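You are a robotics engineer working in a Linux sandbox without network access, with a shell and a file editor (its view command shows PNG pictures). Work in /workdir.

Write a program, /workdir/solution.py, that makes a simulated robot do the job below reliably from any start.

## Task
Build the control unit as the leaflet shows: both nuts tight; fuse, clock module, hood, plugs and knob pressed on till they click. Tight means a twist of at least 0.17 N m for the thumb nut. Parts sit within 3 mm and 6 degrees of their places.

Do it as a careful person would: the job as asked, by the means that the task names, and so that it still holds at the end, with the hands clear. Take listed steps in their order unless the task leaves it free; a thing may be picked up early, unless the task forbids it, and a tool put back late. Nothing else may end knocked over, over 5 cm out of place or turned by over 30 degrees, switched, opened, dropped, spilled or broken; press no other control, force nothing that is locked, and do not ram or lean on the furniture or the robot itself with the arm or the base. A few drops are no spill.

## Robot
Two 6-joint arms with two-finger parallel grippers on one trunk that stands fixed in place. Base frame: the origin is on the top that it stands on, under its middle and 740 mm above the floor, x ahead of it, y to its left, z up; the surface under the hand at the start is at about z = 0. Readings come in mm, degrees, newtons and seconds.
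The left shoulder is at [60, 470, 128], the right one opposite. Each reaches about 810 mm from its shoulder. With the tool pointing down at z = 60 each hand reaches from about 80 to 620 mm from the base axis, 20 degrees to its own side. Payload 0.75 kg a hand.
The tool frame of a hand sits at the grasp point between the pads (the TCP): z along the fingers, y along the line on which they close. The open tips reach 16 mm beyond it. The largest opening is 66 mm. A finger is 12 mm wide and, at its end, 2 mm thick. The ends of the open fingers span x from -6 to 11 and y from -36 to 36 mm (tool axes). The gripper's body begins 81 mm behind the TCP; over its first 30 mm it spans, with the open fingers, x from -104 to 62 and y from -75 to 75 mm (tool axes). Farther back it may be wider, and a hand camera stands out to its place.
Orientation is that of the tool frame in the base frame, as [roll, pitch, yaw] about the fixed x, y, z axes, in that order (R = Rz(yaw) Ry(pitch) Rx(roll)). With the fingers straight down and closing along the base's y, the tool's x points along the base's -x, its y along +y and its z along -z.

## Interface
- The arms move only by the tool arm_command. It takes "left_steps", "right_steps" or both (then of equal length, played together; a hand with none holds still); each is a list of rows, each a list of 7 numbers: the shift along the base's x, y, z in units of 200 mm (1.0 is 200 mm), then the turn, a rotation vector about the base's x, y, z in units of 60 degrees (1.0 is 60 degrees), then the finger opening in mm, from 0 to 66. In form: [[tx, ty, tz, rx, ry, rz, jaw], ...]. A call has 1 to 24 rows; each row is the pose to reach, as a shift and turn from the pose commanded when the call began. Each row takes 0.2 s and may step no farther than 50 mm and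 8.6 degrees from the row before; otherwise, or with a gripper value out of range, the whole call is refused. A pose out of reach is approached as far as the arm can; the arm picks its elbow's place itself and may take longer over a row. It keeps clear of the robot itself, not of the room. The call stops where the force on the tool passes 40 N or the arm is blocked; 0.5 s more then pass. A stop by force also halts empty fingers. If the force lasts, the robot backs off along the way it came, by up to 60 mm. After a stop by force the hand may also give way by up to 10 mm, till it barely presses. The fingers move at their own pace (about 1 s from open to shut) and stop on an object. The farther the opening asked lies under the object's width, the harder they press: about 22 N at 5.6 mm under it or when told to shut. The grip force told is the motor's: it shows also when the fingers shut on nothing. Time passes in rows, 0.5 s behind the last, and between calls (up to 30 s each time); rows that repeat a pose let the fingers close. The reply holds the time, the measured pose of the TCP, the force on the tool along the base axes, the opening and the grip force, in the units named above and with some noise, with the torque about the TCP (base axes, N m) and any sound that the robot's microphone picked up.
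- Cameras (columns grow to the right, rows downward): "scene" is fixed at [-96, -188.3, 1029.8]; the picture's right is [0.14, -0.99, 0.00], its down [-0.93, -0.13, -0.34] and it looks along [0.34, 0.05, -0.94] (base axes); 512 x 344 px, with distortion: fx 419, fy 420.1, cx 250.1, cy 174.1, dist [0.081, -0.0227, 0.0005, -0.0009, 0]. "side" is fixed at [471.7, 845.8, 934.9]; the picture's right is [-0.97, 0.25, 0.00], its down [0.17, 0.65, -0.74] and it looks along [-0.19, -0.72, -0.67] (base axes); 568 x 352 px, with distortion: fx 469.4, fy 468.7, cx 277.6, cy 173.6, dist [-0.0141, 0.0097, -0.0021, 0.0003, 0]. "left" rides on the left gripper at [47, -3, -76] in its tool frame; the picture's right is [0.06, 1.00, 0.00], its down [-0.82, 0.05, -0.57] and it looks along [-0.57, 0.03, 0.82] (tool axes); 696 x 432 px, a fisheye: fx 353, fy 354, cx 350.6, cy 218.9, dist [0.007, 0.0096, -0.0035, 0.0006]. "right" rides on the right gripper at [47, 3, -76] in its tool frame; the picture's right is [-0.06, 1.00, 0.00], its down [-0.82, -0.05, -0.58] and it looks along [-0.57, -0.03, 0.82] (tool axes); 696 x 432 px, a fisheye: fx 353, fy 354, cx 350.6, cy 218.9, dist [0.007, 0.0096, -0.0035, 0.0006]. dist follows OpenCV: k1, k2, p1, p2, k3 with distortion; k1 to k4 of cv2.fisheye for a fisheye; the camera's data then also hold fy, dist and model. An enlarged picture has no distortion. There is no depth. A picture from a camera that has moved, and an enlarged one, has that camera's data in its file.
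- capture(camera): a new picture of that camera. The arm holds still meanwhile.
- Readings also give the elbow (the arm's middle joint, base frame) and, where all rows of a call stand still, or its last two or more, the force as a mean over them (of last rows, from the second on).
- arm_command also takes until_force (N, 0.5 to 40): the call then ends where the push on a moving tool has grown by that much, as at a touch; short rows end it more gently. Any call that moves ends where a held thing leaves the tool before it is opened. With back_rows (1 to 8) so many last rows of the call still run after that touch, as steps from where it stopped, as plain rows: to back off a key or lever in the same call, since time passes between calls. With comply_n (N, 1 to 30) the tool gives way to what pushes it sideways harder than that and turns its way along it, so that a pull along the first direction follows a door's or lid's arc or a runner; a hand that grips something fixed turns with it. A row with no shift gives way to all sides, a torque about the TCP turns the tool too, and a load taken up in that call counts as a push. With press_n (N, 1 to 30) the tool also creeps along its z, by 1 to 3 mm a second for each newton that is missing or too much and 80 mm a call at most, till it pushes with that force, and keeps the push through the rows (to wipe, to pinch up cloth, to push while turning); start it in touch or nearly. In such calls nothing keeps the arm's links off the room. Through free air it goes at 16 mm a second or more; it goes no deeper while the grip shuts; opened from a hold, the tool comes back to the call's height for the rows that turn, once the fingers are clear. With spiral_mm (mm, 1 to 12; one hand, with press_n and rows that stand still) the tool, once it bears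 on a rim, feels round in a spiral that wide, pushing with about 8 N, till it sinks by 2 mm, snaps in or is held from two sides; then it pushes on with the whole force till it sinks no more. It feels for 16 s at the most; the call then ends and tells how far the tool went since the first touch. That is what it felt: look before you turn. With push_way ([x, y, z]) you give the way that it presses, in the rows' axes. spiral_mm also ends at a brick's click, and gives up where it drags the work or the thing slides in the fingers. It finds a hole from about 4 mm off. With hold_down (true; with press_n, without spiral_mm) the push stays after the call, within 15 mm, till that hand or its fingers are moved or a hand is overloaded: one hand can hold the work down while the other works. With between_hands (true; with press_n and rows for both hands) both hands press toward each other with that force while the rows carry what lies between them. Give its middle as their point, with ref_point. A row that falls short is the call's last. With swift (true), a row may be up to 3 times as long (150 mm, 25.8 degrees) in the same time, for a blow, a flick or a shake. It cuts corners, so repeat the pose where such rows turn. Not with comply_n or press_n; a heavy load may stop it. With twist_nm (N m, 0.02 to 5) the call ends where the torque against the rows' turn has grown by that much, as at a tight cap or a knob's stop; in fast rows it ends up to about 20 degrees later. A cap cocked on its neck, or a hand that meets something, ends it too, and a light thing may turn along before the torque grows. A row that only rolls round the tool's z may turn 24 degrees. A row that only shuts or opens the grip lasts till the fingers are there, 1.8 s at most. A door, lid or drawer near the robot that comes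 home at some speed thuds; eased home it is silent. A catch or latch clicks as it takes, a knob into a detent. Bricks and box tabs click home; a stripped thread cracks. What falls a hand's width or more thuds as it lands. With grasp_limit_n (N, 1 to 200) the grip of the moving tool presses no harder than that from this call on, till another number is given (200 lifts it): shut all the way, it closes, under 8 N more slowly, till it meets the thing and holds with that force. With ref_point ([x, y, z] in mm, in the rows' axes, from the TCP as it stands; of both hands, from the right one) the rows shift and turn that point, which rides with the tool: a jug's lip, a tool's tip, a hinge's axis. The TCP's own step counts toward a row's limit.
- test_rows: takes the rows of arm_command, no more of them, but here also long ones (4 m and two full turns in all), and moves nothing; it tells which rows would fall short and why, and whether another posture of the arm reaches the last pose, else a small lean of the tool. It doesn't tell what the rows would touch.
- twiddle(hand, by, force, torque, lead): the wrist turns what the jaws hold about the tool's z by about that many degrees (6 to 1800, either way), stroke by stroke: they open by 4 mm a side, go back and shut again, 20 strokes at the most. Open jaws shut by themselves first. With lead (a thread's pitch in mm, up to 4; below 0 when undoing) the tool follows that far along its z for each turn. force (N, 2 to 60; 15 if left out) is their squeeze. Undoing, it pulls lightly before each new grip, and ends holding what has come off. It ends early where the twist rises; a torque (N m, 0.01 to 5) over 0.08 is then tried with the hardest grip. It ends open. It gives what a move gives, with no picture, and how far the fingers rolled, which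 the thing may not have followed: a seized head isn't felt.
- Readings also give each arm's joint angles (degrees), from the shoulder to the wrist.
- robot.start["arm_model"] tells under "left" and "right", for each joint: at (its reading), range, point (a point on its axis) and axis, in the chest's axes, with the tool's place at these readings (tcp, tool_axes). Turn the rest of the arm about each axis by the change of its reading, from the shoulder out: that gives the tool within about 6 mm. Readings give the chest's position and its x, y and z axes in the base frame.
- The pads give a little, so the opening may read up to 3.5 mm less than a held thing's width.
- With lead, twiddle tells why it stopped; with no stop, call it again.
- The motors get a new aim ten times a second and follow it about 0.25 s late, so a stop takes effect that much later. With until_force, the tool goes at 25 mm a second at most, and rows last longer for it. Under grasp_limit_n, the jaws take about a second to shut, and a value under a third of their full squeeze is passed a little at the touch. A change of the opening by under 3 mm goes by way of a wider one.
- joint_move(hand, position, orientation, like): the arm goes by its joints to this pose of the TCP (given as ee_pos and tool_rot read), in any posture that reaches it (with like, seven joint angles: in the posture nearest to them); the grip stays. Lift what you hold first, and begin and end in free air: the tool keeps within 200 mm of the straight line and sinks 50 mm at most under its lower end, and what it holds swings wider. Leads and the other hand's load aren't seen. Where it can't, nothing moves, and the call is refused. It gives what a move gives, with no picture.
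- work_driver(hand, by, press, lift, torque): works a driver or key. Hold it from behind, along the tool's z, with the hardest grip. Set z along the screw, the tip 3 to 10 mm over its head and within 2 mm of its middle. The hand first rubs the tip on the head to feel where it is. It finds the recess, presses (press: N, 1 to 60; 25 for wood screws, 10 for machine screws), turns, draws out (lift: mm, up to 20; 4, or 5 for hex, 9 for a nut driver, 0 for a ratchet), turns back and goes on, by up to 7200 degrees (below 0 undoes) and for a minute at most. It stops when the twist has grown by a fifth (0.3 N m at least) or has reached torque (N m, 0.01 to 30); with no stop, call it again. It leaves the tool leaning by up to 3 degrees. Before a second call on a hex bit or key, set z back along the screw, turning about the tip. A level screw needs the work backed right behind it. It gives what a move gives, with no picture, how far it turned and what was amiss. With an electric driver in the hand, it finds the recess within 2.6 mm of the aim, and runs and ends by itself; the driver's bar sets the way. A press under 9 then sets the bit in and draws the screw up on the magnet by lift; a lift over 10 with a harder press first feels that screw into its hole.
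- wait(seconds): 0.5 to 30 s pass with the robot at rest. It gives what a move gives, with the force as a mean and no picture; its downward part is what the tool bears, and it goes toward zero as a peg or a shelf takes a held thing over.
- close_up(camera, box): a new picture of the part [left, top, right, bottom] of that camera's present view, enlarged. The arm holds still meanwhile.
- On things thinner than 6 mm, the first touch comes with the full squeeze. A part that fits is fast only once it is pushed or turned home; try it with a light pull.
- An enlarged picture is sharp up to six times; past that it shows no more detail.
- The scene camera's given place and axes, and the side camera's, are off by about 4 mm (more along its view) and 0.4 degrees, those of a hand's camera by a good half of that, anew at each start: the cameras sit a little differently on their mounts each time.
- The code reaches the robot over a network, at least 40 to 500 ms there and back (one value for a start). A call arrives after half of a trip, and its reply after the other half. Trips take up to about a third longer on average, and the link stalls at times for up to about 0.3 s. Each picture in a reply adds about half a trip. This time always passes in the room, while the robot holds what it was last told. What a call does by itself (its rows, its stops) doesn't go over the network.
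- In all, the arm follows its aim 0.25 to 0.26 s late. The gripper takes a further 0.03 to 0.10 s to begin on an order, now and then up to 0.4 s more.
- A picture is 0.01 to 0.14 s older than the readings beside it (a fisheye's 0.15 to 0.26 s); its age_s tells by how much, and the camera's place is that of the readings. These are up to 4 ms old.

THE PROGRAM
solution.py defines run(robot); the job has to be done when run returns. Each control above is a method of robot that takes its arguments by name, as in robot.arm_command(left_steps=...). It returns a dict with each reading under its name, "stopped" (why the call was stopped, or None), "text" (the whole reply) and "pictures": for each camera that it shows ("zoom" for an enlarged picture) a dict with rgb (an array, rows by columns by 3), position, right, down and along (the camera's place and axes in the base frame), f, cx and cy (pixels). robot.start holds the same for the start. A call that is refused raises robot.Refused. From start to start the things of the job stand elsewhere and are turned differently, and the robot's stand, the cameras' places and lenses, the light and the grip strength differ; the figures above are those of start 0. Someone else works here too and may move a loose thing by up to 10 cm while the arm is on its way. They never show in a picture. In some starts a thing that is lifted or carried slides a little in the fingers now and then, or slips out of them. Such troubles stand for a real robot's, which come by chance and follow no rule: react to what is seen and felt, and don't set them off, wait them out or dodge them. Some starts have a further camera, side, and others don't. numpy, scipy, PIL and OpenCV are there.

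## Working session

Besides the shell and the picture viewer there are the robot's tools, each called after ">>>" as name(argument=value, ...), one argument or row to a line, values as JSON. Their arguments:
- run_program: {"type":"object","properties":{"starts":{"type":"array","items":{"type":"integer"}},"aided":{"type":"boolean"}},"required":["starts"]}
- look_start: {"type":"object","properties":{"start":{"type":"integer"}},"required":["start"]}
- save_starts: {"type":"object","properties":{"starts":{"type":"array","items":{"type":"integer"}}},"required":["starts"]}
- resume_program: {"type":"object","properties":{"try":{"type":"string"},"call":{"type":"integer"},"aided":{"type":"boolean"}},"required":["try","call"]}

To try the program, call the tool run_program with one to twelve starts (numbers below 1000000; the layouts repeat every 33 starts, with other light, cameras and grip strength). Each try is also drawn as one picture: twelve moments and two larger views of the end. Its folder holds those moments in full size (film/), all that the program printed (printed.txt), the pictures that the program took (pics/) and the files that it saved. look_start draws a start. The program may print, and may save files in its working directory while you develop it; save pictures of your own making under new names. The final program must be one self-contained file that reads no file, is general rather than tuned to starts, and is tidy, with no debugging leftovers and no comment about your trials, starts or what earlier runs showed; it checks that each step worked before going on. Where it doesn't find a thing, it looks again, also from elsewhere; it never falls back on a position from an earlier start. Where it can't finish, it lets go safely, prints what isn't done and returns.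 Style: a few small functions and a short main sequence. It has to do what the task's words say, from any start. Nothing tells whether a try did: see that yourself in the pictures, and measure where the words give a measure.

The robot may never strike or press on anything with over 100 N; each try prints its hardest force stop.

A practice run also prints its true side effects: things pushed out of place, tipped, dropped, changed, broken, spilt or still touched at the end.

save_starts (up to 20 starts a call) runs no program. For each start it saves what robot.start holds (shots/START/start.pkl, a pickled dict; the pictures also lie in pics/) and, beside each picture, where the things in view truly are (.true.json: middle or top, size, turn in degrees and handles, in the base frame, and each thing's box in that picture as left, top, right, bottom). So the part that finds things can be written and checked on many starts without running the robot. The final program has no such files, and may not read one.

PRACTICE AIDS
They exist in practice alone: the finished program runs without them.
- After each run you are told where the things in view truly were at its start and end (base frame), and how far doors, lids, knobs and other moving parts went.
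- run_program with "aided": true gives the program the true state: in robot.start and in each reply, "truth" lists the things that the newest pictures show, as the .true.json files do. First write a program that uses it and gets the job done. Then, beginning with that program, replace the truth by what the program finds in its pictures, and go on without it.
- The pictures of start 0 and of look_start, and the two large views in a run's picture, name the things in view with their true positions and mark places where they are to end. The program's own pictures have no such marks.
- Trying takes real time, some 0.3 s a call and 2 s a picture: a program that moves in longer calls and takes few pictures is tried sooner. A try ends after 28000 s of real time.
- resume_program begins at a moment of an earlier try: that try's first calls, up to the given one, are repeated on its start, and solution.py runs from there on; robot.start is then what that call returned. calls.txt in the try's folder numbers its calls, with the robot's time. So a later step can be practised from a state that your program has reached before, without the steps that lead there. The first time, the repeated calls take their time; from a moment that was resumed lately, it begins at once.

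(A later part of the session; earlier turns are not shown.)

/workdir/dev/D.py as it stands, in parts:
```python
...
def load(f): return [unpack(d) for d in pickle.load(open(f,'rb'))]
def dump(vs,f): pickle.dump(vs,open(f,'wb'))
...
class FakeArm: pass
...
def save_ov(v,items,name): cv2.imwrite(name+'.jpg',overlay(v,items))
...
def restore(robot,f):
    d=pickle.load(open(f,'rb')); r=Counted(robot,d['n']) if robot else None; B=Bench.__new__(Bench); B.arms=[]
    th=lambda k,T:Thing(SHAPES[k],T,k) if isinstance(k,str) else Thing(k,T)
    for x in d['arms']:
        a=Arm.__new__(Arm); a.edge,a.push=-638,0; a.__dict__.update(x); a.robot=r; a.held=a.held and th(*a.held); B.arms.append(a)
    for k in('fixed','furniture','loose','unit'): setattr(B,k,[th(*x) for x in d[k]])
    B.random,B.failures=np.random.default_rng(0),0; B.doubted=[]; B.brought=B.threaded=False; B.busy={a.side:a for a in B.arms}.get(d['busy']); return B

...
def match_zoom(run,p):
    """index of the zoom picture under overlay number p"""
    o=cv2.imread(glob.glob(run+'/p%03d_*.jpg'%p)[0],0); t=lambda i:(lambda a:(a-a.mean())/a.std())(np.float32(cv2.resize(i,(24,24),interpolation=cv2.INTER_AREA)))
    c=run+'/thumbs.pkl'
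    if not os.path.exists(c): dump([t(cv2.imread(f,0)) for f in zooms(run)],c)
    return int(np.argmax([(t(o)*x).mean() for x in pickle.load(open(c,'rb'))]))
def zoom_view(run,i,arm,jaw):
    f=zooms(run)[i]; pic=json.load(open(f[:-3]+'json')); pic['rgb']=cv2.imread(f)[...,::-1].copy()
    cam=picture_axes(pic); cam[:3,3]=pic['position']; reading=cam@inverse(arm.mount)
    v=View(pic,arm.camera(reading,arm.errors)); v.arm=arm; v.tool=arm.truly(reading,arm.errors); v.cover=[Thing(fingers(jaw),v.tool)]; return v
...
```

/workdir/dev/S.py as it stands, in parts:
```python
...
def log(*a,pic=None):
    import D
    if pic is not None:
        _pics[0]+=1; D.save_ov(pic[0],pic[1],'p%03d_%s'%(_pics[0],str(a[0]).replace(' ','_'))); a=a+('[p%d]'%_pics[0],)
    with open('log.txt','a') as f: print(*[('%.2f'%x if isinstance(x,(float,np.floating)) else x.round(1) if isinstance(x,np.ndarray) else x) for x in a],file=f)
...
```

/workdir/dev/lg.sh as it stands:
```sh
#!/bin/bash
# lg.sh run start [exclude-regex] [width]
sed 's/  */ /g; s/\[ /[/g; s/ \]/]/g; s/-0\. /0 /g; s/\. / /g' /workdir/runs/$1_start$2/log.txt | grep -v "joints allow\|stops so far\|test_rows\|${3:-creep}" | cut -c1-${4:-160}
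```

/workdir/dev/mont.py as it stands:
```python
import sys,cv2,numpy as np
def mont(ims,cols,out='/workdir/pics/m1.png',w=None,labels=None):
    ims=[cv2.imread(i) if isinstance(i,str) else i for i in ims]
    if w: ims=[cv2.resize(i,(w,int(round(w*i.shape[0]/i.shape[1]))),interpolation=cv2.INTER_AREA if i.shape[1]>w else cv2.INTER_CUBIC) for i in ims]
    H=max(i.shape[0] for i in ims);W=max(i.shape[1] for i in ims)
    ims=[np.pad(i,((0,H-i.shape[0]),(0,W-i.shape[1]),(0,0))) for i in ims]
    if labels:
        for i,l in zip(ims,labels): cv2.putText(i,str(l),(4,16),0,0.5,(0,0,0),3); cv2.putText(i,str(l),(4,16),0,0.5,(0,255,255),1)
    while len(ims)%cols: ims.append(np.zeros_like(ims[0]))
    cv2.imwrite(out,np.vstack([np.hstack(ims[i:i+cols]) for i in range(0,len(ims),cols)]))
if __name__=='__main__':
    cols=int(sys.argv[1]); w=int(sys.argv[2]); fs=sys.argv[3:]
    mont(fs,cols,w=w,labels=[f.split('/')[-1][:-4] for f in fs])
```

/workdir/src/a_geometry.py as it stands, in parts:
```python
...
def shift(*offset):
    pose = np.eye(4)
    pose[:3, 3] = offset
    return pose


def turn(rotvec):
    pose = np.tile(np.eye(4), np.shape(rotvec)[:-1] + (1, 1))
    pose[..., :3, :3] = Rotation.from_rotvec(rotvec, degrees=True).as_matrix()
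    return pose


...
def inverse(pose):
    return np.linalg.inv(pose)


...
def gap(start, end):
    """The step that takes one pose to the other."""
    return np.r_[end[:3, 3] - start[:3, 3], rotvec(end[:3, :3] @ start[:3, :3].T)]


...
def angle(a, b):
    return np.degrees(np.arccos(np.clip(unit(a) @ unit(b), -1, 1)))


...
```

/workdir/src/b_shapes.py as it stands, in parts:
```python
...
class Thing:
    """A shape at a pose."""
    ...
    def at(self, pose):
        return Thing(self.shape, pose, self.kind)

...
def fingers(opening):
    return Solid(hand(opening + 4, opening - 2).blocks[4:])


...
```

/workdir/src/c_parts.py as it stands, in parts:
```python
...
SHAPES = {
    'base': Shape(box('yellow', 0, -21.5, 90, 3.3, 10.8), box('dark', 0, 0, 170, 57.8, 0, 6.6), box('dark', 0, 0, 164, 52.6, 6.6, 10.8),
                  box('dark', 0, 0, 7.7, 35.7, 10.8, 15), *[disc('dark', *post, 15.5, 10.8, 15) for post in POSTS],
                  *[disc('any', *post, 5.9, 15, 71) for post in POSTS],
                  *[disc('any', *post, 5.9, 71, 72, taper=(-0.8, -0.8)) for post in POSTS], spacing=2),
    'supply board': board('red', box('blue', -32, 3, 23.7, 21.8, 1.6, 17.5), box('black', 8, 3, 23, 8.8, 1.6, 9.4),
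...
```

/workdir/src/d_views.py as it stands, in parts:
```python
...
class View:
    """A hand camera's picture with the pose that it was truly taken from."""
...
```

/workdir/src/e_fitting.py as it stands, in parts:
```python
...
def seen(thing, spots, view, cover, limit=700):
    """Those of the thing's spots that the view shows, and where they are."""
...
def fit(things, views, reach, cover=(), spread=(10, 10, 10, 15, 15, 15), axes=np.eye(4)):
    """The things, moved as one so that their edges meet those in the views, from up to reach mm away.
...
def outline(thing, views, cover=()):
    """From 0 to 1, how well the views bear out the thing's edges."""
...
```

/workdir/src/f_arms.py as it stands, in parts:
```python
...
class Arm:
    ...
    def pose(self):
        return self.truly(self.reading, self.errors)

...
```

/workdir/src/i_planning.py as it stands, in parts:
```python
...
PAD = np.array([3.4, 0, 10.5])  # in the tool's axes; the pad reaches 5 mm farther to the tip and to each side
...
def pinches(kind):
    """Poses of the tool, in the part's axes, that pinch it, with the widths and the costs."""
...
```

```bash
cd /workdir; cat > /tmp/w/pr.py <<'E'
import glob,re,numpy as np
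names=['supply','fuse','sp','sp','logic','clock','sp2','sp2','display','nut','nut','hood','gplug','oplug','knob']
rows={}
for r in sorted(glob.glob('runs/03[45]_start*')+glob.glob('runs/042*')+glob.glob('runs/028*')):
    k=0; cur=[]
    for l in open(r+'/log.txt'):
        if l.startswith('checkpoint'):
            rows.setdefault(names[k],[]).append((r[5:],cur)); k=int(l.split()[1]); cur=[]
        elif l.startswith('probe'):
            v=[float(x) for x in re.findall(r'-?\d+\.\d*',l)]
            cur.append('P(lat %.1f tilt %.0f dep %.1f f%.0f)'%(np.hypot(*v[:2]),np.hypot(*v[3:5]),min(v[6:8]),v[-1]))
        elif l.startswith('home'): cur.append('H'+l.split()[1])
        elif 'snap' in l: cur.append('SNAP')
        elif l.startswith('TROUBLE'): cur.append('T:'+l.strip()[-18:])
        elif l.startswith('felt'): cur.append('felt')
import sys
for n in sys.argv[1:]:
    print('==',n)
    for r,c in rows[n]: print(r[:3],r[9:],*c)
E
python3 /tmp/w/pr.py fuse clock | cut -c1-200
```

```text
== fuse
028 12 P(lat 0.3 tilt 1 dep 4.1 f10) SNAP H-1.27
028 13 P(lat 0.7 tilt 1 dep 4.2 f10) H1.45 SNAP
028 14 SNAP H-0.34
028 15 P(lat 0.6 tilt 3 dep 4.1 f7) SNAP H-1.40
028 16 T:s not where it was P(lat 0.7 tilt 3 dep 3.7 f3) H-2.49 T:e fuse is not home SNAP H0.74
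028 17 P(lat 1.4 tilt 3 dep 3.8 f8) H0.87 SNAP
028 19 P(lat 3.4 tilt 1 dep 0.4 f13) SNAP H0.08
028 2 SNAP H0.86
028 5 T:s not where it was SNAP H0.63
034 20 SNAP H1.45
034 21 P(lat 0.3 tilt 0 dep 4.2 f4) H1.15 SNAP
034 22 SNAP H2.02
034 23 T:s not where it was P(lat 0.4 tilt 1 dep 4.1 f7) H1.97 SNAP
034 24 P(lat 0.8 tilt 0 dep 4.0 f3) H-1.31 SNAP
034 25 P(lat 0.6 tilt 3 dep 4.2 f8) H0.94 SNAP
034 26 P(lat 2.3 tilt 0 dep 3.9 f2) SNAP H0.17
034 27 SNAP H-0.22
034 28 P(lat 0.7 tilt 0 dep 4.1 f6) SNAP H-0.98
034 29 SNAP H1.48
035 30 SNAP H1.37
035 31 P(lat 0.5 tilt 1 dep 5.0 f7) SNAP H-1.42
035 32 P(lat 1.6 tilt 2 dep 3.9 f7) H0.89 SNAP
035 33 P(lat 4.1 tilt 14 dep 3.8 f3) SNAP H-3.28
035 36 P(lat 0.4 tilt 1 dep 4.4 f9) SNAP H2.31
035 37 SNAP H0.42
035 39 T:rs missed the fuse T:rs missed the fuse SNAP H1.83
035 40 T:s not where it was P(lat 0.9 tilt 3 dep 3.5 f2) H-0.19 T:e fuse is not home SNAP H0.95
035 41 P(lat 0.4 tilt 0 dep 4.6 f8) H0.80 SNAP
035 42 P(lat 0.6 tilt 1 dep 3.8 f6) H0.73 SNAP
035 43 P(lat 0.3 tilt 0 dep 3.8 f7) SNAP H0.27
== clock
028 12 P(lat 0.3 tilt 1 dep 4.3 f9) SNAP H-0.45
028 13 SNAP H0.43
028 14 P(lat 0.0 tilt 0 dep 5.0 f9) SNAP H-0.35
028 15 SNAP H0.06
028 16 SNAP H0.01
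028 17 SNAP H1.17
028 19 SNAP H-0.41
028 2 SNAP H0.26
028 5 SNAP H1.26
034 20 SNAP H0.52
034 21 SNAP H0.41
034 23 SNAP H1.52
034 24 SNAP H-0.30
034 25 P(lat 0.7 tilt 3 dep 3.5 f9) SNAP H-0.66
034 26 P(lat 0.9 tilt 3 dep 4.9 f8) SNAP H-1.44
034 27 P(lat 1.2 tilt 0 dep 3.8 f4) SNAP H-0.41
034 28 P(lat 0.2 tilt 1 dep 4.8 f9) SNAP H-1.32
034 29 P(lat 0.6 tilt 0 dep 4.2 f8) SNAP H-0.59
035 30 P(lat 0.2 tilt 1 dep 3.9 f4) SNAP H-0.86
035 31 P(lat 1.6 tilt 1 dep 4.7 f7) SNAP H-1.52
035 33 P(lat 1.9 tilt 1 dep 4.6 f7) H0.30 SNAP
035 36 SNAP H0.32
035 37 T:s not where it was T:s not where it was P(lat 0.9 tilt 0 dep 3.4 f5) H2.31 SNAP
035 39 SNAP H0.30
035 40 SNAP H0.66
035 41 P(lat 0.8 tilt 1 dep 4.7 f8) SNAP H-0.06
035 42 P(lat 0.5 tilt 0 dep 3.8 f7) SNAP H-0.64
035 43 P(lat 0.4 tilt 1 dep 4.9 f8) SNAP H-1.27
```

```bash
cd /workdir; dev/lg.sh 035 40 "creep\|bear" 150 | awk '/^checkpoint 1 /,/^checkpoint 2 /' | head -60; echo; dev/lg.sh 028 16 "creep\|bear" 150 | awk '/^checkpoint 1 /,/^checkpoint 2 /' | grep -B12 -A3 "^probe"
```

```text
checkpoint 1 call 106 clock 221.00
examine right [0.5 0.8 -2.5 0.7 -3.7 -1.4] tilt 87.72 0.68 0.68 o 0.82 [0 0 2.] [p8]
hover [-0.2 0 0 0 0 -0.] 0.01 tilt 0.02 [0 14.6 11.6] [p9]
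TROUBLE fuse: the fuse is not where it was 
survey tray:0.41 foam:0.48 rack:0.47 hood:0.49 logi:0.48 disp:0.44 spac:0.59 gree:0.56 spac:0.55 spac:0.53 nut:0.51 cloc:0.48 spac:0.44 oran:0.44 knob
examine right [-5.3 3.4 1.4 61.8 64.8 -0.6] tilt 89.54 0.12 0.81 o 0.89 [0 0 1.2] [p10]
hover [0.6 0.3 0 0 0 -0.1] 0.88 tilt 0.01 [0 13.7 18.4] [p11]
shut [0.2 0 -0.4 0.2 0 -0.1] 17.80 18.70
down [-0.3 -0.9 4 0.7 0 0.1]
examine right [-0.2 -3.2 3.8 1.8 3.3 -0.1] tilt 93.74 0.70 0.72 o 0.79 [0 0 -2.4] [p12]
hover [-5 3.5 0 0 0 0.6] 0.73 tilt 54.99 [0 14 21.7] [p13]
shut [0.1 2.3 3.1 0.7 0 -0.2] 17.80 18.70
in hand [-0.1 0.1 -0.3 0 7.8 0.5] 0.85 17.80 [p14]
track [0 -0.2 -1 0.1 0 -0.] -1.02 1 0.60 0.60 [p15]
guide [-0.1 0 0 0 0 0.] 0.58
 close in 0.88 [0.6 -0.4 0.5 0 -0.1 -0.4]
 close in 0.68 [-0.4 -0.6 -1 0.2 -0.3 -0.2]
in hand [0.6 0.1 -0.3 0.3 2.9 0.1] 0.85 17.80 [p16]
probe [0.9 0 3.5 0.5 -3.2 0.] [3.6 3.5] [0.4, 0.4, 2.2]
home -0.19 [-0.9, -3.0, 22.9]
track [-0.1 0.2 0 0 0.2 0.3] -1.03 1 0.72 0.72 [p17]
placed [-1.7 2.3 -3.4 -2.3 -7.3 0.6] 0.33 0.19 [p18]
TROUBLE fuse: the fuse is not home 
survey tray:0.41 foam:0.53 rack:0.48 hood:0.54 logi:0.48 disp:0.45 spac:0.60 spac:0.58 spac:0.56 spac:0.55 gree:0.55 nut:0.50 cloc:0.48 oran:0.44 knob
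track [-0.2 0.5 -0.1 0 0.4 0.] -0.09 1 0.61 0.61 [p19]
placed [1.6 -1.8 9.4 -0.4 -4.7 -0.3] 0.28 0.11 [p20]
strays 0.17 0.26 0.26 0.30 0.43 0.15 0.25 0.22 0.58 0.26 0.18 0.24 0.21 0.26
examine left [-0.1 -1.2 -0.6 1.1 0.8 1.] tilt 112.24 0.68 0.68 o 0.83 [0 0 0.6] [p21]
hover [1.3 1.3 0 0 0 -0.5] 0.87 tilt 22.24 [0 13.6 17.1] [p22]
shut [-0.6 0.3 0.9 0.6 0 -0.5] 17.50 18.70
down [-0.6 -0.1 3.1 0.3 -0.2 -0.1]
examine left [-1.3 -1.9 -0.6 -1.1 -0.8 0.5] tilt 89.24 0.85 0.85 o 0.88 [0 0 0.4] [p23]
hover [0.4 -0.8 0 0 -0.1 0.6] 0.86 tilt 44.99 [0 15.1 20.] [p24]
shut [-0.5 -1 -0.4 -0.5 0.3 0.2] 18.10 18.70
in hand [0.4 0.2 -0.4 0.6 -1.1 -0.4] 0.87 18.10 [p25]
track [-1.5 -1 -1.2 0 -0.3 -0.5] -1.28 2 0.59 0.66 [p26]
guide [0 0 0 0 0 0.1] 0.64
 close in 1.40 [0.3 0.6 0.5 0.7 1.6 1.2]
 close in 1.08 [0.5 1.2 -0.6 -1 -0.4 -0.3]
 close in 2.42 [0.3 2.4 -0.3 0 0 -0.1]
 close in 0.67 [0.1 0.8 -0.1 -0.4 -0.4 -0.5]
 ** heard: snap
home 0.95 [-1.2, 2.3, 14.2]
checkpoint 2 call 400 clock 845.30

track [0.7 0.4 -0.9 0.1 -0.1 -0.] -0.87 1 0.75 0.75 [p14]
placed [-1.1 0 5.2 3.6 6 -2.] 0.30 0.12 [p15]
 ** left hand out of reach, approached as far as the arm can: row 8 (row 8: the arm would meet the robot's body; short by 3.0 mm and 8.0 degrees)
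examine left [0.1 0.5 0.9 2.5 -3 -0.6] tilt 87.53 0.72 0.76 o 0.80 [0 0 -1.] [p16]
 ** left hand out of reach, approached as far as the arm can: row 4 (row 4: the arm would meet the robot's body; short by 17.0 mm and 7.0 degrees)
hover [1 -4 0 0 0 1.2] 0.73 tilt 54.97 [0 14 21.7] [p17]
shut [3.6 -0.8 2 -0.7 0 0.1] 18.10 18.70
in hand [-0.4 0.4 -0.3 0.9 6.6 -0.7] 0.85 18.10 [p18]
track [-0.5 -0.2 1.2 -0.1 0.2 0.] 0.29 27 0.54 0.55 [p19]
guide [0.2 -0.1 0 0 0 0.] 0.66
 close in 0.42 [-0.1 0.3 0.7 -0.2 0.2 0.3]
in hand [0.5 0.1 -0.1 0.2 2.7 -0.2] 0.86 18.10 [p20]
probe [0.6 -0.3 3.2 -0.3 -2.6 0.5] [3.7 3.8] [0.6, -2.9, 3.1]
home -2.49 [-2.4, 8.8, 23.7]
track [0.6 -0.6 0.2 0 0 -0.1] 0.51 1 0.69 0.69 [p21]
placed [1.1 -1.3 18.1 0.4 -4.4 0.2] 0.27 0.14 [p22]
```

```bash
cd /workdir; python3 dev/mont.py 3 560 runs/035_start40/p014* runs/035_start40/p016* runs/035_start40/p018* runs/028_start16/p019* runs/028_start16/p020* runs/028_start16/p022*
```

```text
(no output)
```

View /workdir/pics/m1.png

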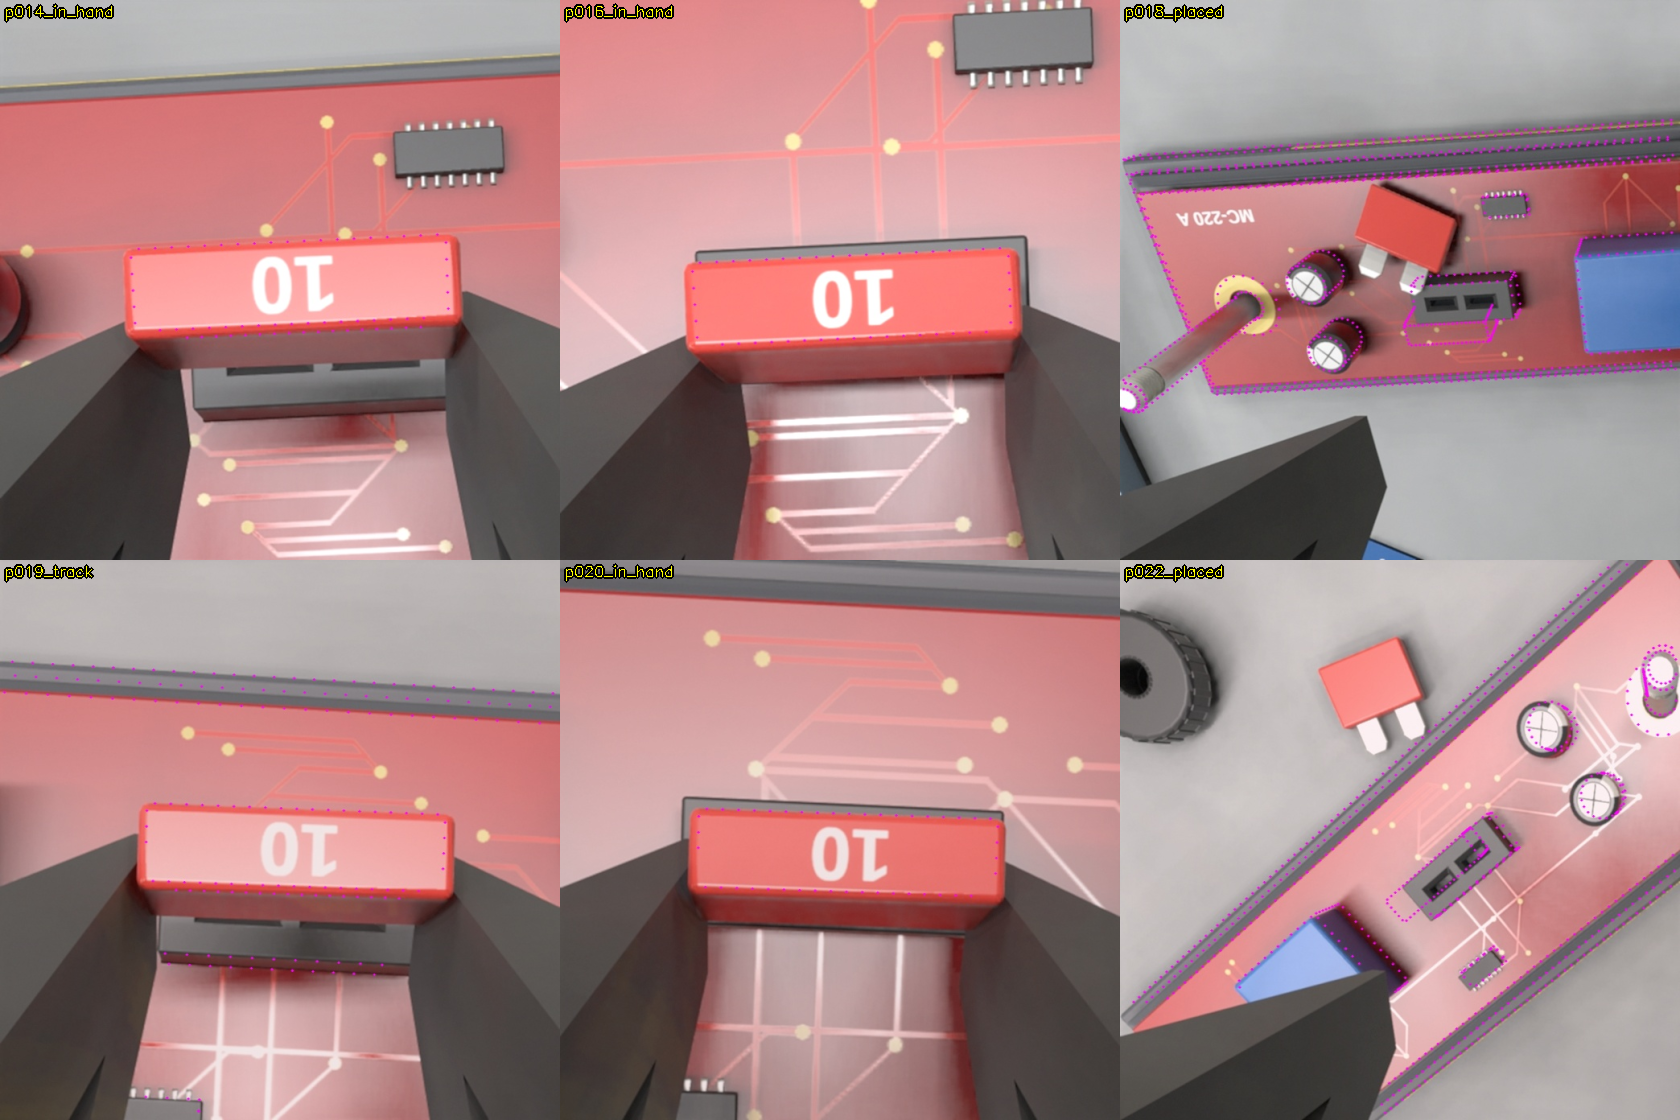

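```bash
cd /workdir; for r in runs/028_start* runs/034_start* runs/035_start*; do s=${r#*start}; n=${r#runs/}; n=${n%_*}; dev/lg.sh $n $s "creep\|bear" 150 | awk '/^checkpoint 1 /,/^checkpoint 2 /' | awk -v s=$s '/^hover/{h=$0} /^shut/{sh=$0; f=1} /^in hand/{if(f){gsub(/\[p[0-9]*\]/,"",h); print s, h, "|", sh, "|", $0; f=0}}'; done | cut -c1-210; sed -n '/^def credit/,/^def /p;/^def settled/,/^def /p;/^def search/,$p' src/e_search.py
```

```text
12 hover [-2.6 0.3 0 0 0.1 0.7] 0.82 tilt 54.98 [0 14 21.7]  | shut [0.4 -1.5 0.9 0.6 0.6 0.5] 17.80 18.70 | in hand [-0.8 0.2 -0.3 -0.1 -0.7 0.8] 0.84 17.70 [p12]
13 hover [-0.2 -0.1 0 0 0 0.1] 0.87 tilt 45.00 [0 15.1 20.]  | shut [-0.7 3.6 0.2 0.3 -0.2 -0.2] 17.90 18.70 | in hand [-0.7 0.4 0.4 0.2 -0.5 0.4] 0.90 17.90 [p16]
14 hover [0.2 -0.1 0 0 0.1 0.2] 0.77 tilt 34.99 [0 15.7 18.2]  | shut [-0.5 -0.6 0.4 0.3 0.1 0.1] 18.10 18.70 | in hand [-0.5 0.1 0.2 0.2 -0.1 0.1] 0.89 18.10 [p12]
15 hover [-0.5 -0.1 0 0 0.1 -0.] 0.82 tilt 44.99 [0 15.1 20.]  | shut [1.9 -0.9 1 0.2 -0.2 -0.1] 17.90 18.70 | in hand [-1 0.1 0.1 0 -0.8 0.2] 0.89 17.90 [p12]
16 hover [0.9 -4.6 0 0 0 -0.1] 0.77 tilt 54.95 [0 14 21.7]  | shut [0.8 -1.8 2.3 -0.1 0 -0.3] 18.00 18.70 | in hand [-0.7 0 0.2 0.2 6.9 -0.4] 0.84 18.00 [p12]
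16 hover [1 -4 0 0 0 1.2] 0.73 tilt 54.97 [0 14 21.7]  | shut [3.6 -0.8 2 -0.7 0 0.1] 18.10 18.70 | in hand [-0.4 0.4 -0.3 0.9 6.6 -0.7] 0.85 18.10 [p18]
16 hover [-0.1 -0.2 0 0 -0.1 0.8] 0.89 tilt 45.02 [0 15.1 20.]  | shut [-0.8 0.1 1 0.5 -0.4 0.2] 18.10 18.70 | in hand [-0.7 0 -0.2 -0.1 0 0.2] 0.88 18.10 [p27]
17 hover [0.7 -0.2 0 0 0 -0.8] 0.79 tilt 35.01 [0 15.7 18.2]  | shut [1.3 0.3 0.5 0.2 0.1 0.2] 17.90 18.70 | in hand [-0.3 0.4 -0.1 -0.4 -0.3 -0.2] 0.88 17.90 [p10]
19 hover [0.6 -0.4 0 -0.1 0 -0.2] 0.85 tilt 35.00 [0 15.7 18.2]  | shut [3.6 -0.6 0 -0.2 0 -0.3] 18.20 18.70 | in hand [0 0.6 0.5 -0.2 -0.1 -0.5] 0.87 18.20 [p10]
2 hover [-0.3 0.7 0 0 0.1 0.1] 0.76 tilt 34.99 [0 15.7 18.2]  | shut [-1.6 -0.9 0.1 0.5 -0.1 -0.] 18.10 18.70 | in hand [-0.7 0 -0.1 0.4 2.8 -0.1] 0.78 18.10 [p13]
5 hover [0.3 0.3 0 0.1 0.1 -0.] 0.76 tilt 34.98 [0 15.7 18.2]  | shut [0.4 -0.6 1.3 0 0.1 -0.2] 18.00 18.70 | in hand [-1.3 0.2 0.2 0.3 4.2 0.1] 0.77 18.00 [p16]
20 hover [-0.3 -0.7 -0.1 -0.2 0 0.2] 0.88 tilt 45.00 [0 15.1 20.]  | shut [0.3 -0.6 0 0.4 -0.1 -0.8] 18.00 18.70 | in hand [0.3 0.2 0 0.3 -0.6 -0.3] 0.89 18.00 [p14]
21 hover [-0.8 2.5 0 0.1 0 0.2] 0.84 tilt 55.01 [0 14 21.7]  | shut [-1.4 2 1.7 0.8 0.1 -0.1] 17.90 18.70 | in hand [-1.2 0.2 -0.7 0.2 -1.7 0.1] 0.84 17.90 [p13]
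22 hover [0.6 -1.5 0 0 -0.1 0.4] 0.85 tilt 44.98 [0 15.1 20.]  | shut [-0.5 2.5 1.1 0.7 -0.3 -0.1] 17.70 18.70 | in hand [-1.5 0.2 0 0.1 -0.4 0.] 0.86 17.70 [p12]
23 hover [3.8 0.5 0 0 -0.1 0.3] 0.74 tilt 34.99 [0 15.7 18.2]  | shut [-0.5 -1.9 2.8 0.1 -0.3 -0.1] 18.00 18.70 | in hand [-0.6 0.2 -0.6 0.2 2.2 0.2] 0.76 18.00 [p14]
24 hover [-0.3 3.8 0 -0.1 0 0.8] 0.79 tilt 54.99 [0 14 21.7]  | shut [4 1.2 2.7 0.5 0.2 -0.3] 18.20 18.70 | in hand [-0.9 0.2 0.3 0.1 6.7 0.3] 0.84 17.80 [p12]
25 hover [1.1 -1.6 0 0 0 -0.] 0.81 tilt 54.98 [0 14 21.7]  | shut [5.8 0.4 1.2 -1.1 -0.2 0.3] 18.00 18.70 | in hand [-1.7 0.2 -0.8 0.7 1.2 -0.7] 0.84 18.10 [p12]
26 hover [0.2 0 0 0 0 0.1] 0.86 tilt 34.99 [0 11.8 23.8]  | shut [-0.2 -2.1 1.1 -0.6 0 0.2] 17.60 18.70 | in hand [-0.1 0.2 1 -0.1 0.5 0.2] 0.78 17.60 [p11]
27 hover [0.6 -0.6 0 0 0 0.5] 0.85 tilt 44.99 [0 15.1 20.]  | shut [0 0.1 0.3 -0.1 0.3 0.3] 17.90 18.70 | in hand [-0.3 0.3 0.2 0 -1.4 0.5] 0.85 17.90 [p10]
28 hover [0.7 0.4 0 0 0.1 -0.1] 0.70 tilt 54.98 [0 14 21.7]  | shut [0.4 -0.2 0.6 -0.1 -0.7 -0.] 17.50 18.70 | in hand [-0.7 0.2 0 -0.1 -1.1 0.6] 0.76 17.50 [p12]
29 hover [1.7 0.4 0 0 -0.1 -0.3] 0.76 tilt 35.03 [0 15.7 18.2]  | shut [0.3 -0.3 -1.1 -0.1 0.3 -0.] 17.80 18.70 | in hand [-0.2 0.8 1 -0.4 0.9 -0.3] 0.87 17.60 [p12]
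30 hover [0.4 -0.3 0 0 -0.1 0.1] 0.88 tilt 35.00 [0 15.7 18.2]  | shut [0.8 -1.3 -0.1 0.3 0 -0.6] 17.80 18.70 | in hand [-0.2 0.2 0 0.2 2.7 -0.1] 0.72 17.80 [p10]
31 hover [-0.1 -1.4 0 -0.1 0.1 0.3] 0.80 tilt 44.98 [0 15.1 20.]  | shut [-0.6 1 1.1 0.3 0.1 0.5] 17.80 18.70 | in hand [-0.8 0.3 -0.5 0.2 -1.1 0.1] 0.88 17.80 [p12]
32 hover [-2.1 1.4 0 0.1 0 -0.5] 0.77 tilt 45.01 [0 15.1 20.]  | shut [-1.5 1.2 3 0.7 0.1 0.3] 18.00 18.70 | in hand [-1.8 -0.2 -0.8 -0.2 -2.1 -0.3] 0.91 18.00 [p16]
33 hover [0 -0.6 0 0 0 0.5] 0.92 tilt 34.97 [0 11.8 23.8]  | shut [1.3 -1 1.1 -0.2 -0.1 0.3] 17.70 18.70 | in hand [0 0.4 0.5 0 1 -0.1] 0.75 17.70 [p12]
34 hover [0.7 0.6 0 0 0.1 0.3] 0.73 tilt 44.98 [0 16 20.]  | shut [1.1 -0.7 0.1 0.1 -0.2 0.1] 18.00 18.70 | in hand [-0.4 0.4 -0.5 0.5 0.5 0.1] 0.78 18.00 [p14]
36 hover [-0.4 0.3 0 0 0.1 0.4] 0.73 tilt 34.97 [0 15.7 18.2]  | shut [3.4 3.7 0.2 -0.4 -0.4 1.2] 17.80 18.70 | in hand [-0.2 0.3 0.5 -0.2 3.9 1.] 0.76 17.80 [p10]
37 hover [-0.1 0 0 0 0 0.1] 0.80 tilt 34.99 [0 15.7 18.2]  | shut [0.8 0.8 0.5 0.1 0.3 -0.4] 17.80 18.70 | in hand [-0.2 0.3 -0.1 0.8 0.2 -0.2] 0.88 17.80 [p12]
39 hover [-1 1.4 0 0 0 -0.2] 0.77 tilt 35.02 [0 15.7 18.2]  | shut [-4.3 -1.5 -0.1 -0.4 -0.5 0.5] 18.10 18.70 | in hand [-0.1 0 -0.5 -0.1 4 0.5] 0.80 18.00 [p16]
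40 hover [-5 3.5 0 0 0 0.6] 0.73 tilt 54.99 [0 14 21.7]  | shut [0.1 2.3 3.1 0.7 0 -0.2] 17.80 18.70 | in hand [-0.1 0.1 -0.3 0 7.8 0.5] 0.85 17.80 [p14]
40 hover [0.4 -0.8 0 0 -0.1 0.6] 0.86 tilt 44.99 [0 15.1 20.]  | shut [-0.5 -1 -0.4 -0.5 0.3 0.2] 18.10 18.70 | in hand [0.4 0.2 -0.4 0.6 -1.1 -0.4] 0.87 18.10 [p25]
41 hover [-0.4 0.8 0 0 0 0.4] 0.89 tilt 45.01 [0 15.1 20.]  | shut [-1.8 1.6 0.7 0.9 0.2 0.4] 18.00 18.70 | in hand [0.1 0 -0.1 -0.4 -0.3 0.7] 0.91 17.90 [p12]
42 hover [3.1 0.5 0 0 -0.1 0.6] 0.67 tilt 44.97 [0 15.1 20.]  | shut [1.2 0.5 2.5 -0.1 -0.4 0.1] 17.90 18.70 | in hand [-0.7 0.1 -0.6 0.1 -1 -0.1] 0.86 17.90 [p12]
43 hover [1.4 0.2 0 0 0.1 0.5] 0.84 tilt 44.98 [0 15.1 20.]  | shut [-0.7 -1.1 1.2 -0.2 -0.9 -0.1] 17.70 18.70 | in hand [-0.7 0.2 -0.3 0.9 0.6 -0.8] 0.83 17.70 [p12]
def settled(thing, relief):
    """A small part that nearly lies on a face, or nearly rests on what is under it, brought to do so."""
    if not thing.shape.small:
        return thing
    down = thing.pose[:3, :3] @ np.where(abs(thing.pose[2, :3]) < 0.16, 0, thing.pose[2, :3])
    thing = thing.at(shift(*thing.centre) @ align(down, Z) @ shift(*-thing.centre) @ thing.pose)
    clearance = thing.corners[:, 2] - relief.heights[relief.cells(thing.corners)]
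    least = clearance[clearance > -4].min(initial=99)
    return thing.at(raised(thing.pose, -0.75 * least * (least < 5)))


def credit(thing, views, cover, relief):
def credit(thing, views, cover, relief):
    """The agreement, less for a small part that would stand askew, hang in the air or be sunk deeper than to its body."""
    if not thing.shape.small:
        return agreement(thing, views, cover)
    points = apply(thing.pose, thing.shape.edges.points)
    clearances = points[:, 2] - relief.heights[relief.cells(points)]
    of_body = thing.shape.edges.faces[:, 0] < thing.shape.firsts[1]
    clearance = min(abs(clearances.min()), abs(clearances[of_body].min()) + 1)
    askew = 12 < angle(thing.pose[:3, 2], Z) % 90 < 78
    buried = thing.centre[2] < relief.heights[relief.cells(thing.centre[None])][0]
    return agreement(thing, views, cover) * (0.7 + 0.3 * np.exp(-(clearance / 3.5) ** 2)) * 0.85 ** askew * 0.4 ** buried


def search(kind, views, place, turns, cover, relief, keep=4):
def search(kind, views, place, turns, cover, relief, keep=4):
    """Tries the thing at the turns, around a place and a little above it; gives the best credit and the thing there."""
    shape = SHAPES[kind]
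    scale = max(0.65, shape.radius / 36)
    anchor = shape.centre if shape.small else shape.blocks[0][2].mean(0)
    steps, heights = 2.5 * scale * np.arange(-3, 4), np.arange(0, 17, 2) if shape.small or 'board' in kind else [0]
    shifts = np.array(list(itertools.product(steps, steps, heights)))
    cutouts = [Cutout(view, place + Z * (shape.size[2] / 2 + np.mean(heights)), scale, set(shape.faces.colours)) for view in views]
    tried = []
    for turned in turns:
        pose = shift(*place) @ turned @ shift(*-anchor)
        pose = raised(pose, place[2] - apply(pose, shape.corners)[:, 2].min())
        sums, counts = np.zeros((2, len(shifts))), np.full((2, 1), 5)
        for cutout in cutouts:
            eye = apply(inverse(pose), cutout.eye)
            edges, faces = shape.in_sight(shape.edges, eye, 90), shape.in_sight(shape.faces, eye, 70)
            faces = faces[faces.colours > 0]
            way = edges.along @ pose[:3, :3].T @ cutout.axes.T
            layers = np.rint(np.arctan2(way[:, 0], -way[:, 1]) * 6 / np.pi) % 6
            sums += [cutout.read(cutout.edges, layers, apply(pose, edges.points), shifts),
                     cutout.read(cutout.colours, faces.colours, apply(pose, faces.points), shifts)]
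            counts += [[len(edges.points)], [len(faces.points)]]
        score = (sums / counts).prod(0)
        tried.append((score.max(), shift(*shifts[score.argmax()]) @ pose))
    poses = [pose for _, pose in sorted(tried, key=lambda pair: -pair[0])]
    upright = [pose for pose in poses[keep:] if pose[2, 2] > 0.999][:1]
    things = [fit([Thing(shape, pose, kind)], views, 4 * scale, cover)[0] for pose in poses[:keep] + upright]
    return max(((credit(thing, views, cover, relief), thing) for thing in things), key=lambda pair: pair[0])


def best_views(views, place, cover=(), count=5):
    """Near and steep views that show the place, from differing sides."""
    def worth(view):
        sight = unit(view.eye - place)
        novelty = min([angle(sight, other.eye - place) for other in chosen] + [25])
        return novelty * sight[2] / np.linalg.norm(view.eye - place)

    around, chosen = place + 12 * np.array([X, Y, -X, -Y]), []
    views = [view for view in views if view.shows(around).all() and not view.cover[0].hides(around, view.eye).any()
             and not any(thing.hides(around, view.eye).sum() > 2 for thing in cover)]
    while views and len(chosen) < count:
        chosen.insert(0, max(views, key=worth))
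        views.remove(chosen[0])
    return chosen


def open_ground(kind, things):
    """The cells of the map where such a thing may lie. Only a coloured part is told from what stands on the foam."""
    taken = (MAP[..., 0] > 600) | (MAP[..., 1] > 340) | (MAP[..., 1] < (-560 if SHAPES[kind].small else -660))
    for thing in things:
        blocks = thing.shape.blocks
        if thing.kind in FURNITURE:
            blocks = blocks[1:] * (kind in ROUND and thing.kind == 'foam') if SHAPES[kind].small else blocks * (thing.kind != 'rack')
        for _, low, high in blocks:
            taken |= footprint(apply(thing.pose, np.vstack([low, high])))
    return cv2.dilate(np.uint8(taken), np.ones((3, 3))) == 0
```

```bash
cd /workdir; cat > /tmp/w/fp.py <<'E'
import sys; sys.path[:0]=['/workdir/dev']
from D import *
import re
out=[]
for run in sorted(glob.glob('/workdir/runs/03[45]_start*')+glob.glob('/workdir/runs/028*')):
    if not os.path.exists(run+'/ck_1.pkl'): continue
    B=restore(None,run+'/ck_1.pkl'); on=False; f=0
    for l in open(run+'/log.txt'):
        if l.startswith('checkpoint'): on=l.split()[1]=='1'
        if not on: continue
        if l.startswith('examine'): arm=B.arms[l.split()[1]=='right']
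        if l.startswith('hover'): g=np.array(re.findall(r'tilt \S+ \[(.*?)\]',l)[0].split(),float); hp=int(re.findall(r'\[p(\d+)\]',l)[0])
        if l.startswith('shut'): f=1
        if l.startswith('in hand'):
            p=int(re.findall(r'\[p(\d+)\]',l)[0]); v=zoom_view(run,match_zoom(run,p),arm,18)
            out.append((run[-11:],p,f,g,dict(rgb=v.rgb,pose=v.pose,focal=v.focal,centre=v.centre,dist=None,tool=v.tool),arm.grey)); f=0
dump(out,'/tmp/w/fuse_set.pkl'); print(len(out))
E
time python3 /tmp/w/fp.py
cat > /tmp/w/fp2.py <<'E'
import sys; sys.path[:0]=['/workdir/dev']
from D import *
os.makedirs('/tmp/w/fo',exist_ok=True)
P=pinches('fuse')[0]
for run,p,first,g,d,grey in pickle.load(open('/tmp/w/fuse_set.pkl','rb')):
    if not first: continue
    v=View.__new__(View); v.__dict__.update(d); v.blurred={}; v.arm=FakeArm(); v.arm.grey=grey; v.cover=[Thing(fingers(18),v.tool)]
    c=[q for q in P if np.linalg.norm(abs(q[:3,3])-abs(g))<1.3 and q[1,3]>0 and abs(q[0,1])>0.9]
    c=[Thing(SHAPES['fuse'],v.tool@inverse(q),'fuse') for q in c]
    F=lambda t:fit([t],[v],4,spread=(2,.7,1.5,2,6,2),axes=v.tool)[0]
    e=max(c,key=lambda t:outline(F(t),[v])); held=inverse(v.tool)@e.pose; res=[]
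    for pitch in (0,-12,12,-24,24):
        t=F(e.at(v.tool@shift(*PAD)@turn(Y*pitch)@shift(*-PAD)@held)); n=len(seen(t,t.shape.edges,v,())[1])
        res.append((outline(t,[v]),n,gap(held,inverse(v.tool)@t.pose)[4],t))
    b=max(res,key=lambda r:(r[0]-0.35)*r[1])
    print(run,p,'sight %2.0f'%angle(v.eye-e.centre,e.pose[:3,2]),' | '.join('%.2f n%3d p%5.1f'%r[:3] for r in res),'=> %.1f'%b[2])
    save_ov(v,[b[3]],'/tmp/w/fo/%s_%d'%(run[-2:],p))
E
python3 /tmp/w/fp2.py
```

```text
Traceback (most recent call last):
  File "/tmp/w/fp.py", line 15, in <module>
    p=int(re.findall(r'\[p(\d+)\]',l)[0]); v=zoom_view(run,match_zoom(run,p),arm,18)
                                                           ~~~~~~~~~~^^^^^^^
  File "/workdir/dev/D.py", line 93, in match_zoom
    return int(np.argmax([(t(o)*x).mean() for x in pickle.load(open(c,'rb'))]))
               ~~~~~~~~~^^^^^^^^^^^^^^^^^^^^^^^^^^^^^^^^^^^^^^^^^^^^^^^^^^^^^^
ValueError: attempt to get argmax of an empty sequence

real	0m1.213s
user	0m0.988s
sys	0m0.091s
Traceback (most recent call last):
  File "/tmp/w/fp2.py", line 5, in <module>
    for run,p,first,g,d,grey in pickle.load(open('/tmp/w/fuse_set.pkl','rb')):
                                            ~~~~^^^^^^^^^^^^^^^^^^^^^^^^^^^^
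FileNotFoundError: [Errno 2] No such file or directory: '/tmp/w/fuse_set.pkl'
```

```bash
cd /workdir; for r in runs/028* runs/03[45]*; do echo -n "$r $(ls $r/pics 2>/dev/null | wc -l); "; done; df -h . | tail -1; sed -i "s#if not os.path.exists(run+'/ck_1.pkl')#if not zooms(run) or not os.path.exists(run+'/ck_1.pkl')#" /tmp/w/fp.py; time python3 /tmp/w/fp.py && python3 /tmp/w/fp2.py
```

```text
runs/028_start12 0; runs/028_start13 0; runs/028_start14 0; runs/028_start15 0; runs/028_start16 0; runs/028_start17 0; runs/028_start18 0; runs/028_start19 0; runs/028_start2 0; runs/028_start5 0; runs/034_start20 0; runs/034_start21 0; runs/034_start22 0; runs/034_start23 0; runs/034_start24 0; runs/034_start25 0; runs/034_start26 0; runs/034_start27 0; runs/034_start28 0; runs/034_start29 0; runs/035_start30 0; runs/035_start31 0; runs/035_start32 0; runs/035_start33 0; runs/035_start34 0; runs/035_start36 0; runs/035_start37 0; runs/035_start39 0; runs/035_start40 0; runs/035_start41 0; runs/035_start42 0; runs/035_start43 0; /dev/vda        252G  6.5G   75G   9% /
0
real	0m0.822s
user	0m0.777s
sys	0m0.044s
```

```bash
cd /workdir; for r in runs/043*; do echo -n "$r $(ls $r/pics 2>/dev/null | wc -l); "; done; echo; grep -n "close_up" runs/043_start72/calls.txt | head -30 | cut -c1-140; ls runs/043_start72/pics | head -40 | tr '\n' ' '
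```

```text
runs/043_start35 364; runs/043_start38 378; runs/043_start44 632; runs/043_start46 338; runs/043_start51 548; runs/043_start55 388; runs/043_start62 386; runs/043_start63 326; runs/043_start65 548; runs/043_start67 538; runs/043_start72 612; runs/043_start73 832; 
75:75 132.4 s close_up
77:77 134.4 s close_up
80:80 138.5 s close_up
88:88 150.3 s close_up
91:91 153.1 s close_up
97:97 161.8 s close_up
106:106 173.2 s close_up
108:108 174.9 s close_up
111:111 188.0 s close_up
113:113 189.9 s close_up
116:116 194.9 s close_up
135:135 225.0 s close_up
137:137 226.8 s close_up
140:140 231.3 s close_up
158:158 254.9 s close_up
160:160 256.4 s close_up
163:163 261.8 s close_up
173:173 277.2 s close_up
176:176 280.2 s close_up
189:189 296.8 s close_up
201:201 313.8 s close_up
203:203 316.1 s close_up
279:279 452.4 s close_up
281:281 454.1 s close_up
283:283 459.2 s close_up
285:285 460.9 s close_up
289:289 471.1 s close_up
373:373 616.0 s close_up
375:375 618.3 s close_up
378:378 625.9 s close_up
000_left.json 000_left.png 000_right.json 000_right.png 000_scene.json 000_scene.png 000_side.json 000_side.png 006_left.json 006_left.png 009_left.json 009_left.png 013_left.json 013_left.png 016_left.json 016_left.png 020_left.json 020_left.png 024_left.json 024_left.png 027_left.json 027_left.png 031_left.json 031_left.png 034_left.json 034_left.png 038_left.json 038_left.png 041_left.json 041_left.png 045_left.json 045_left.png 050_right.json 050_right.png 054_right.json 054_right.png 057_right.json 057_right.png 061_right.json 061_right.png 
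```

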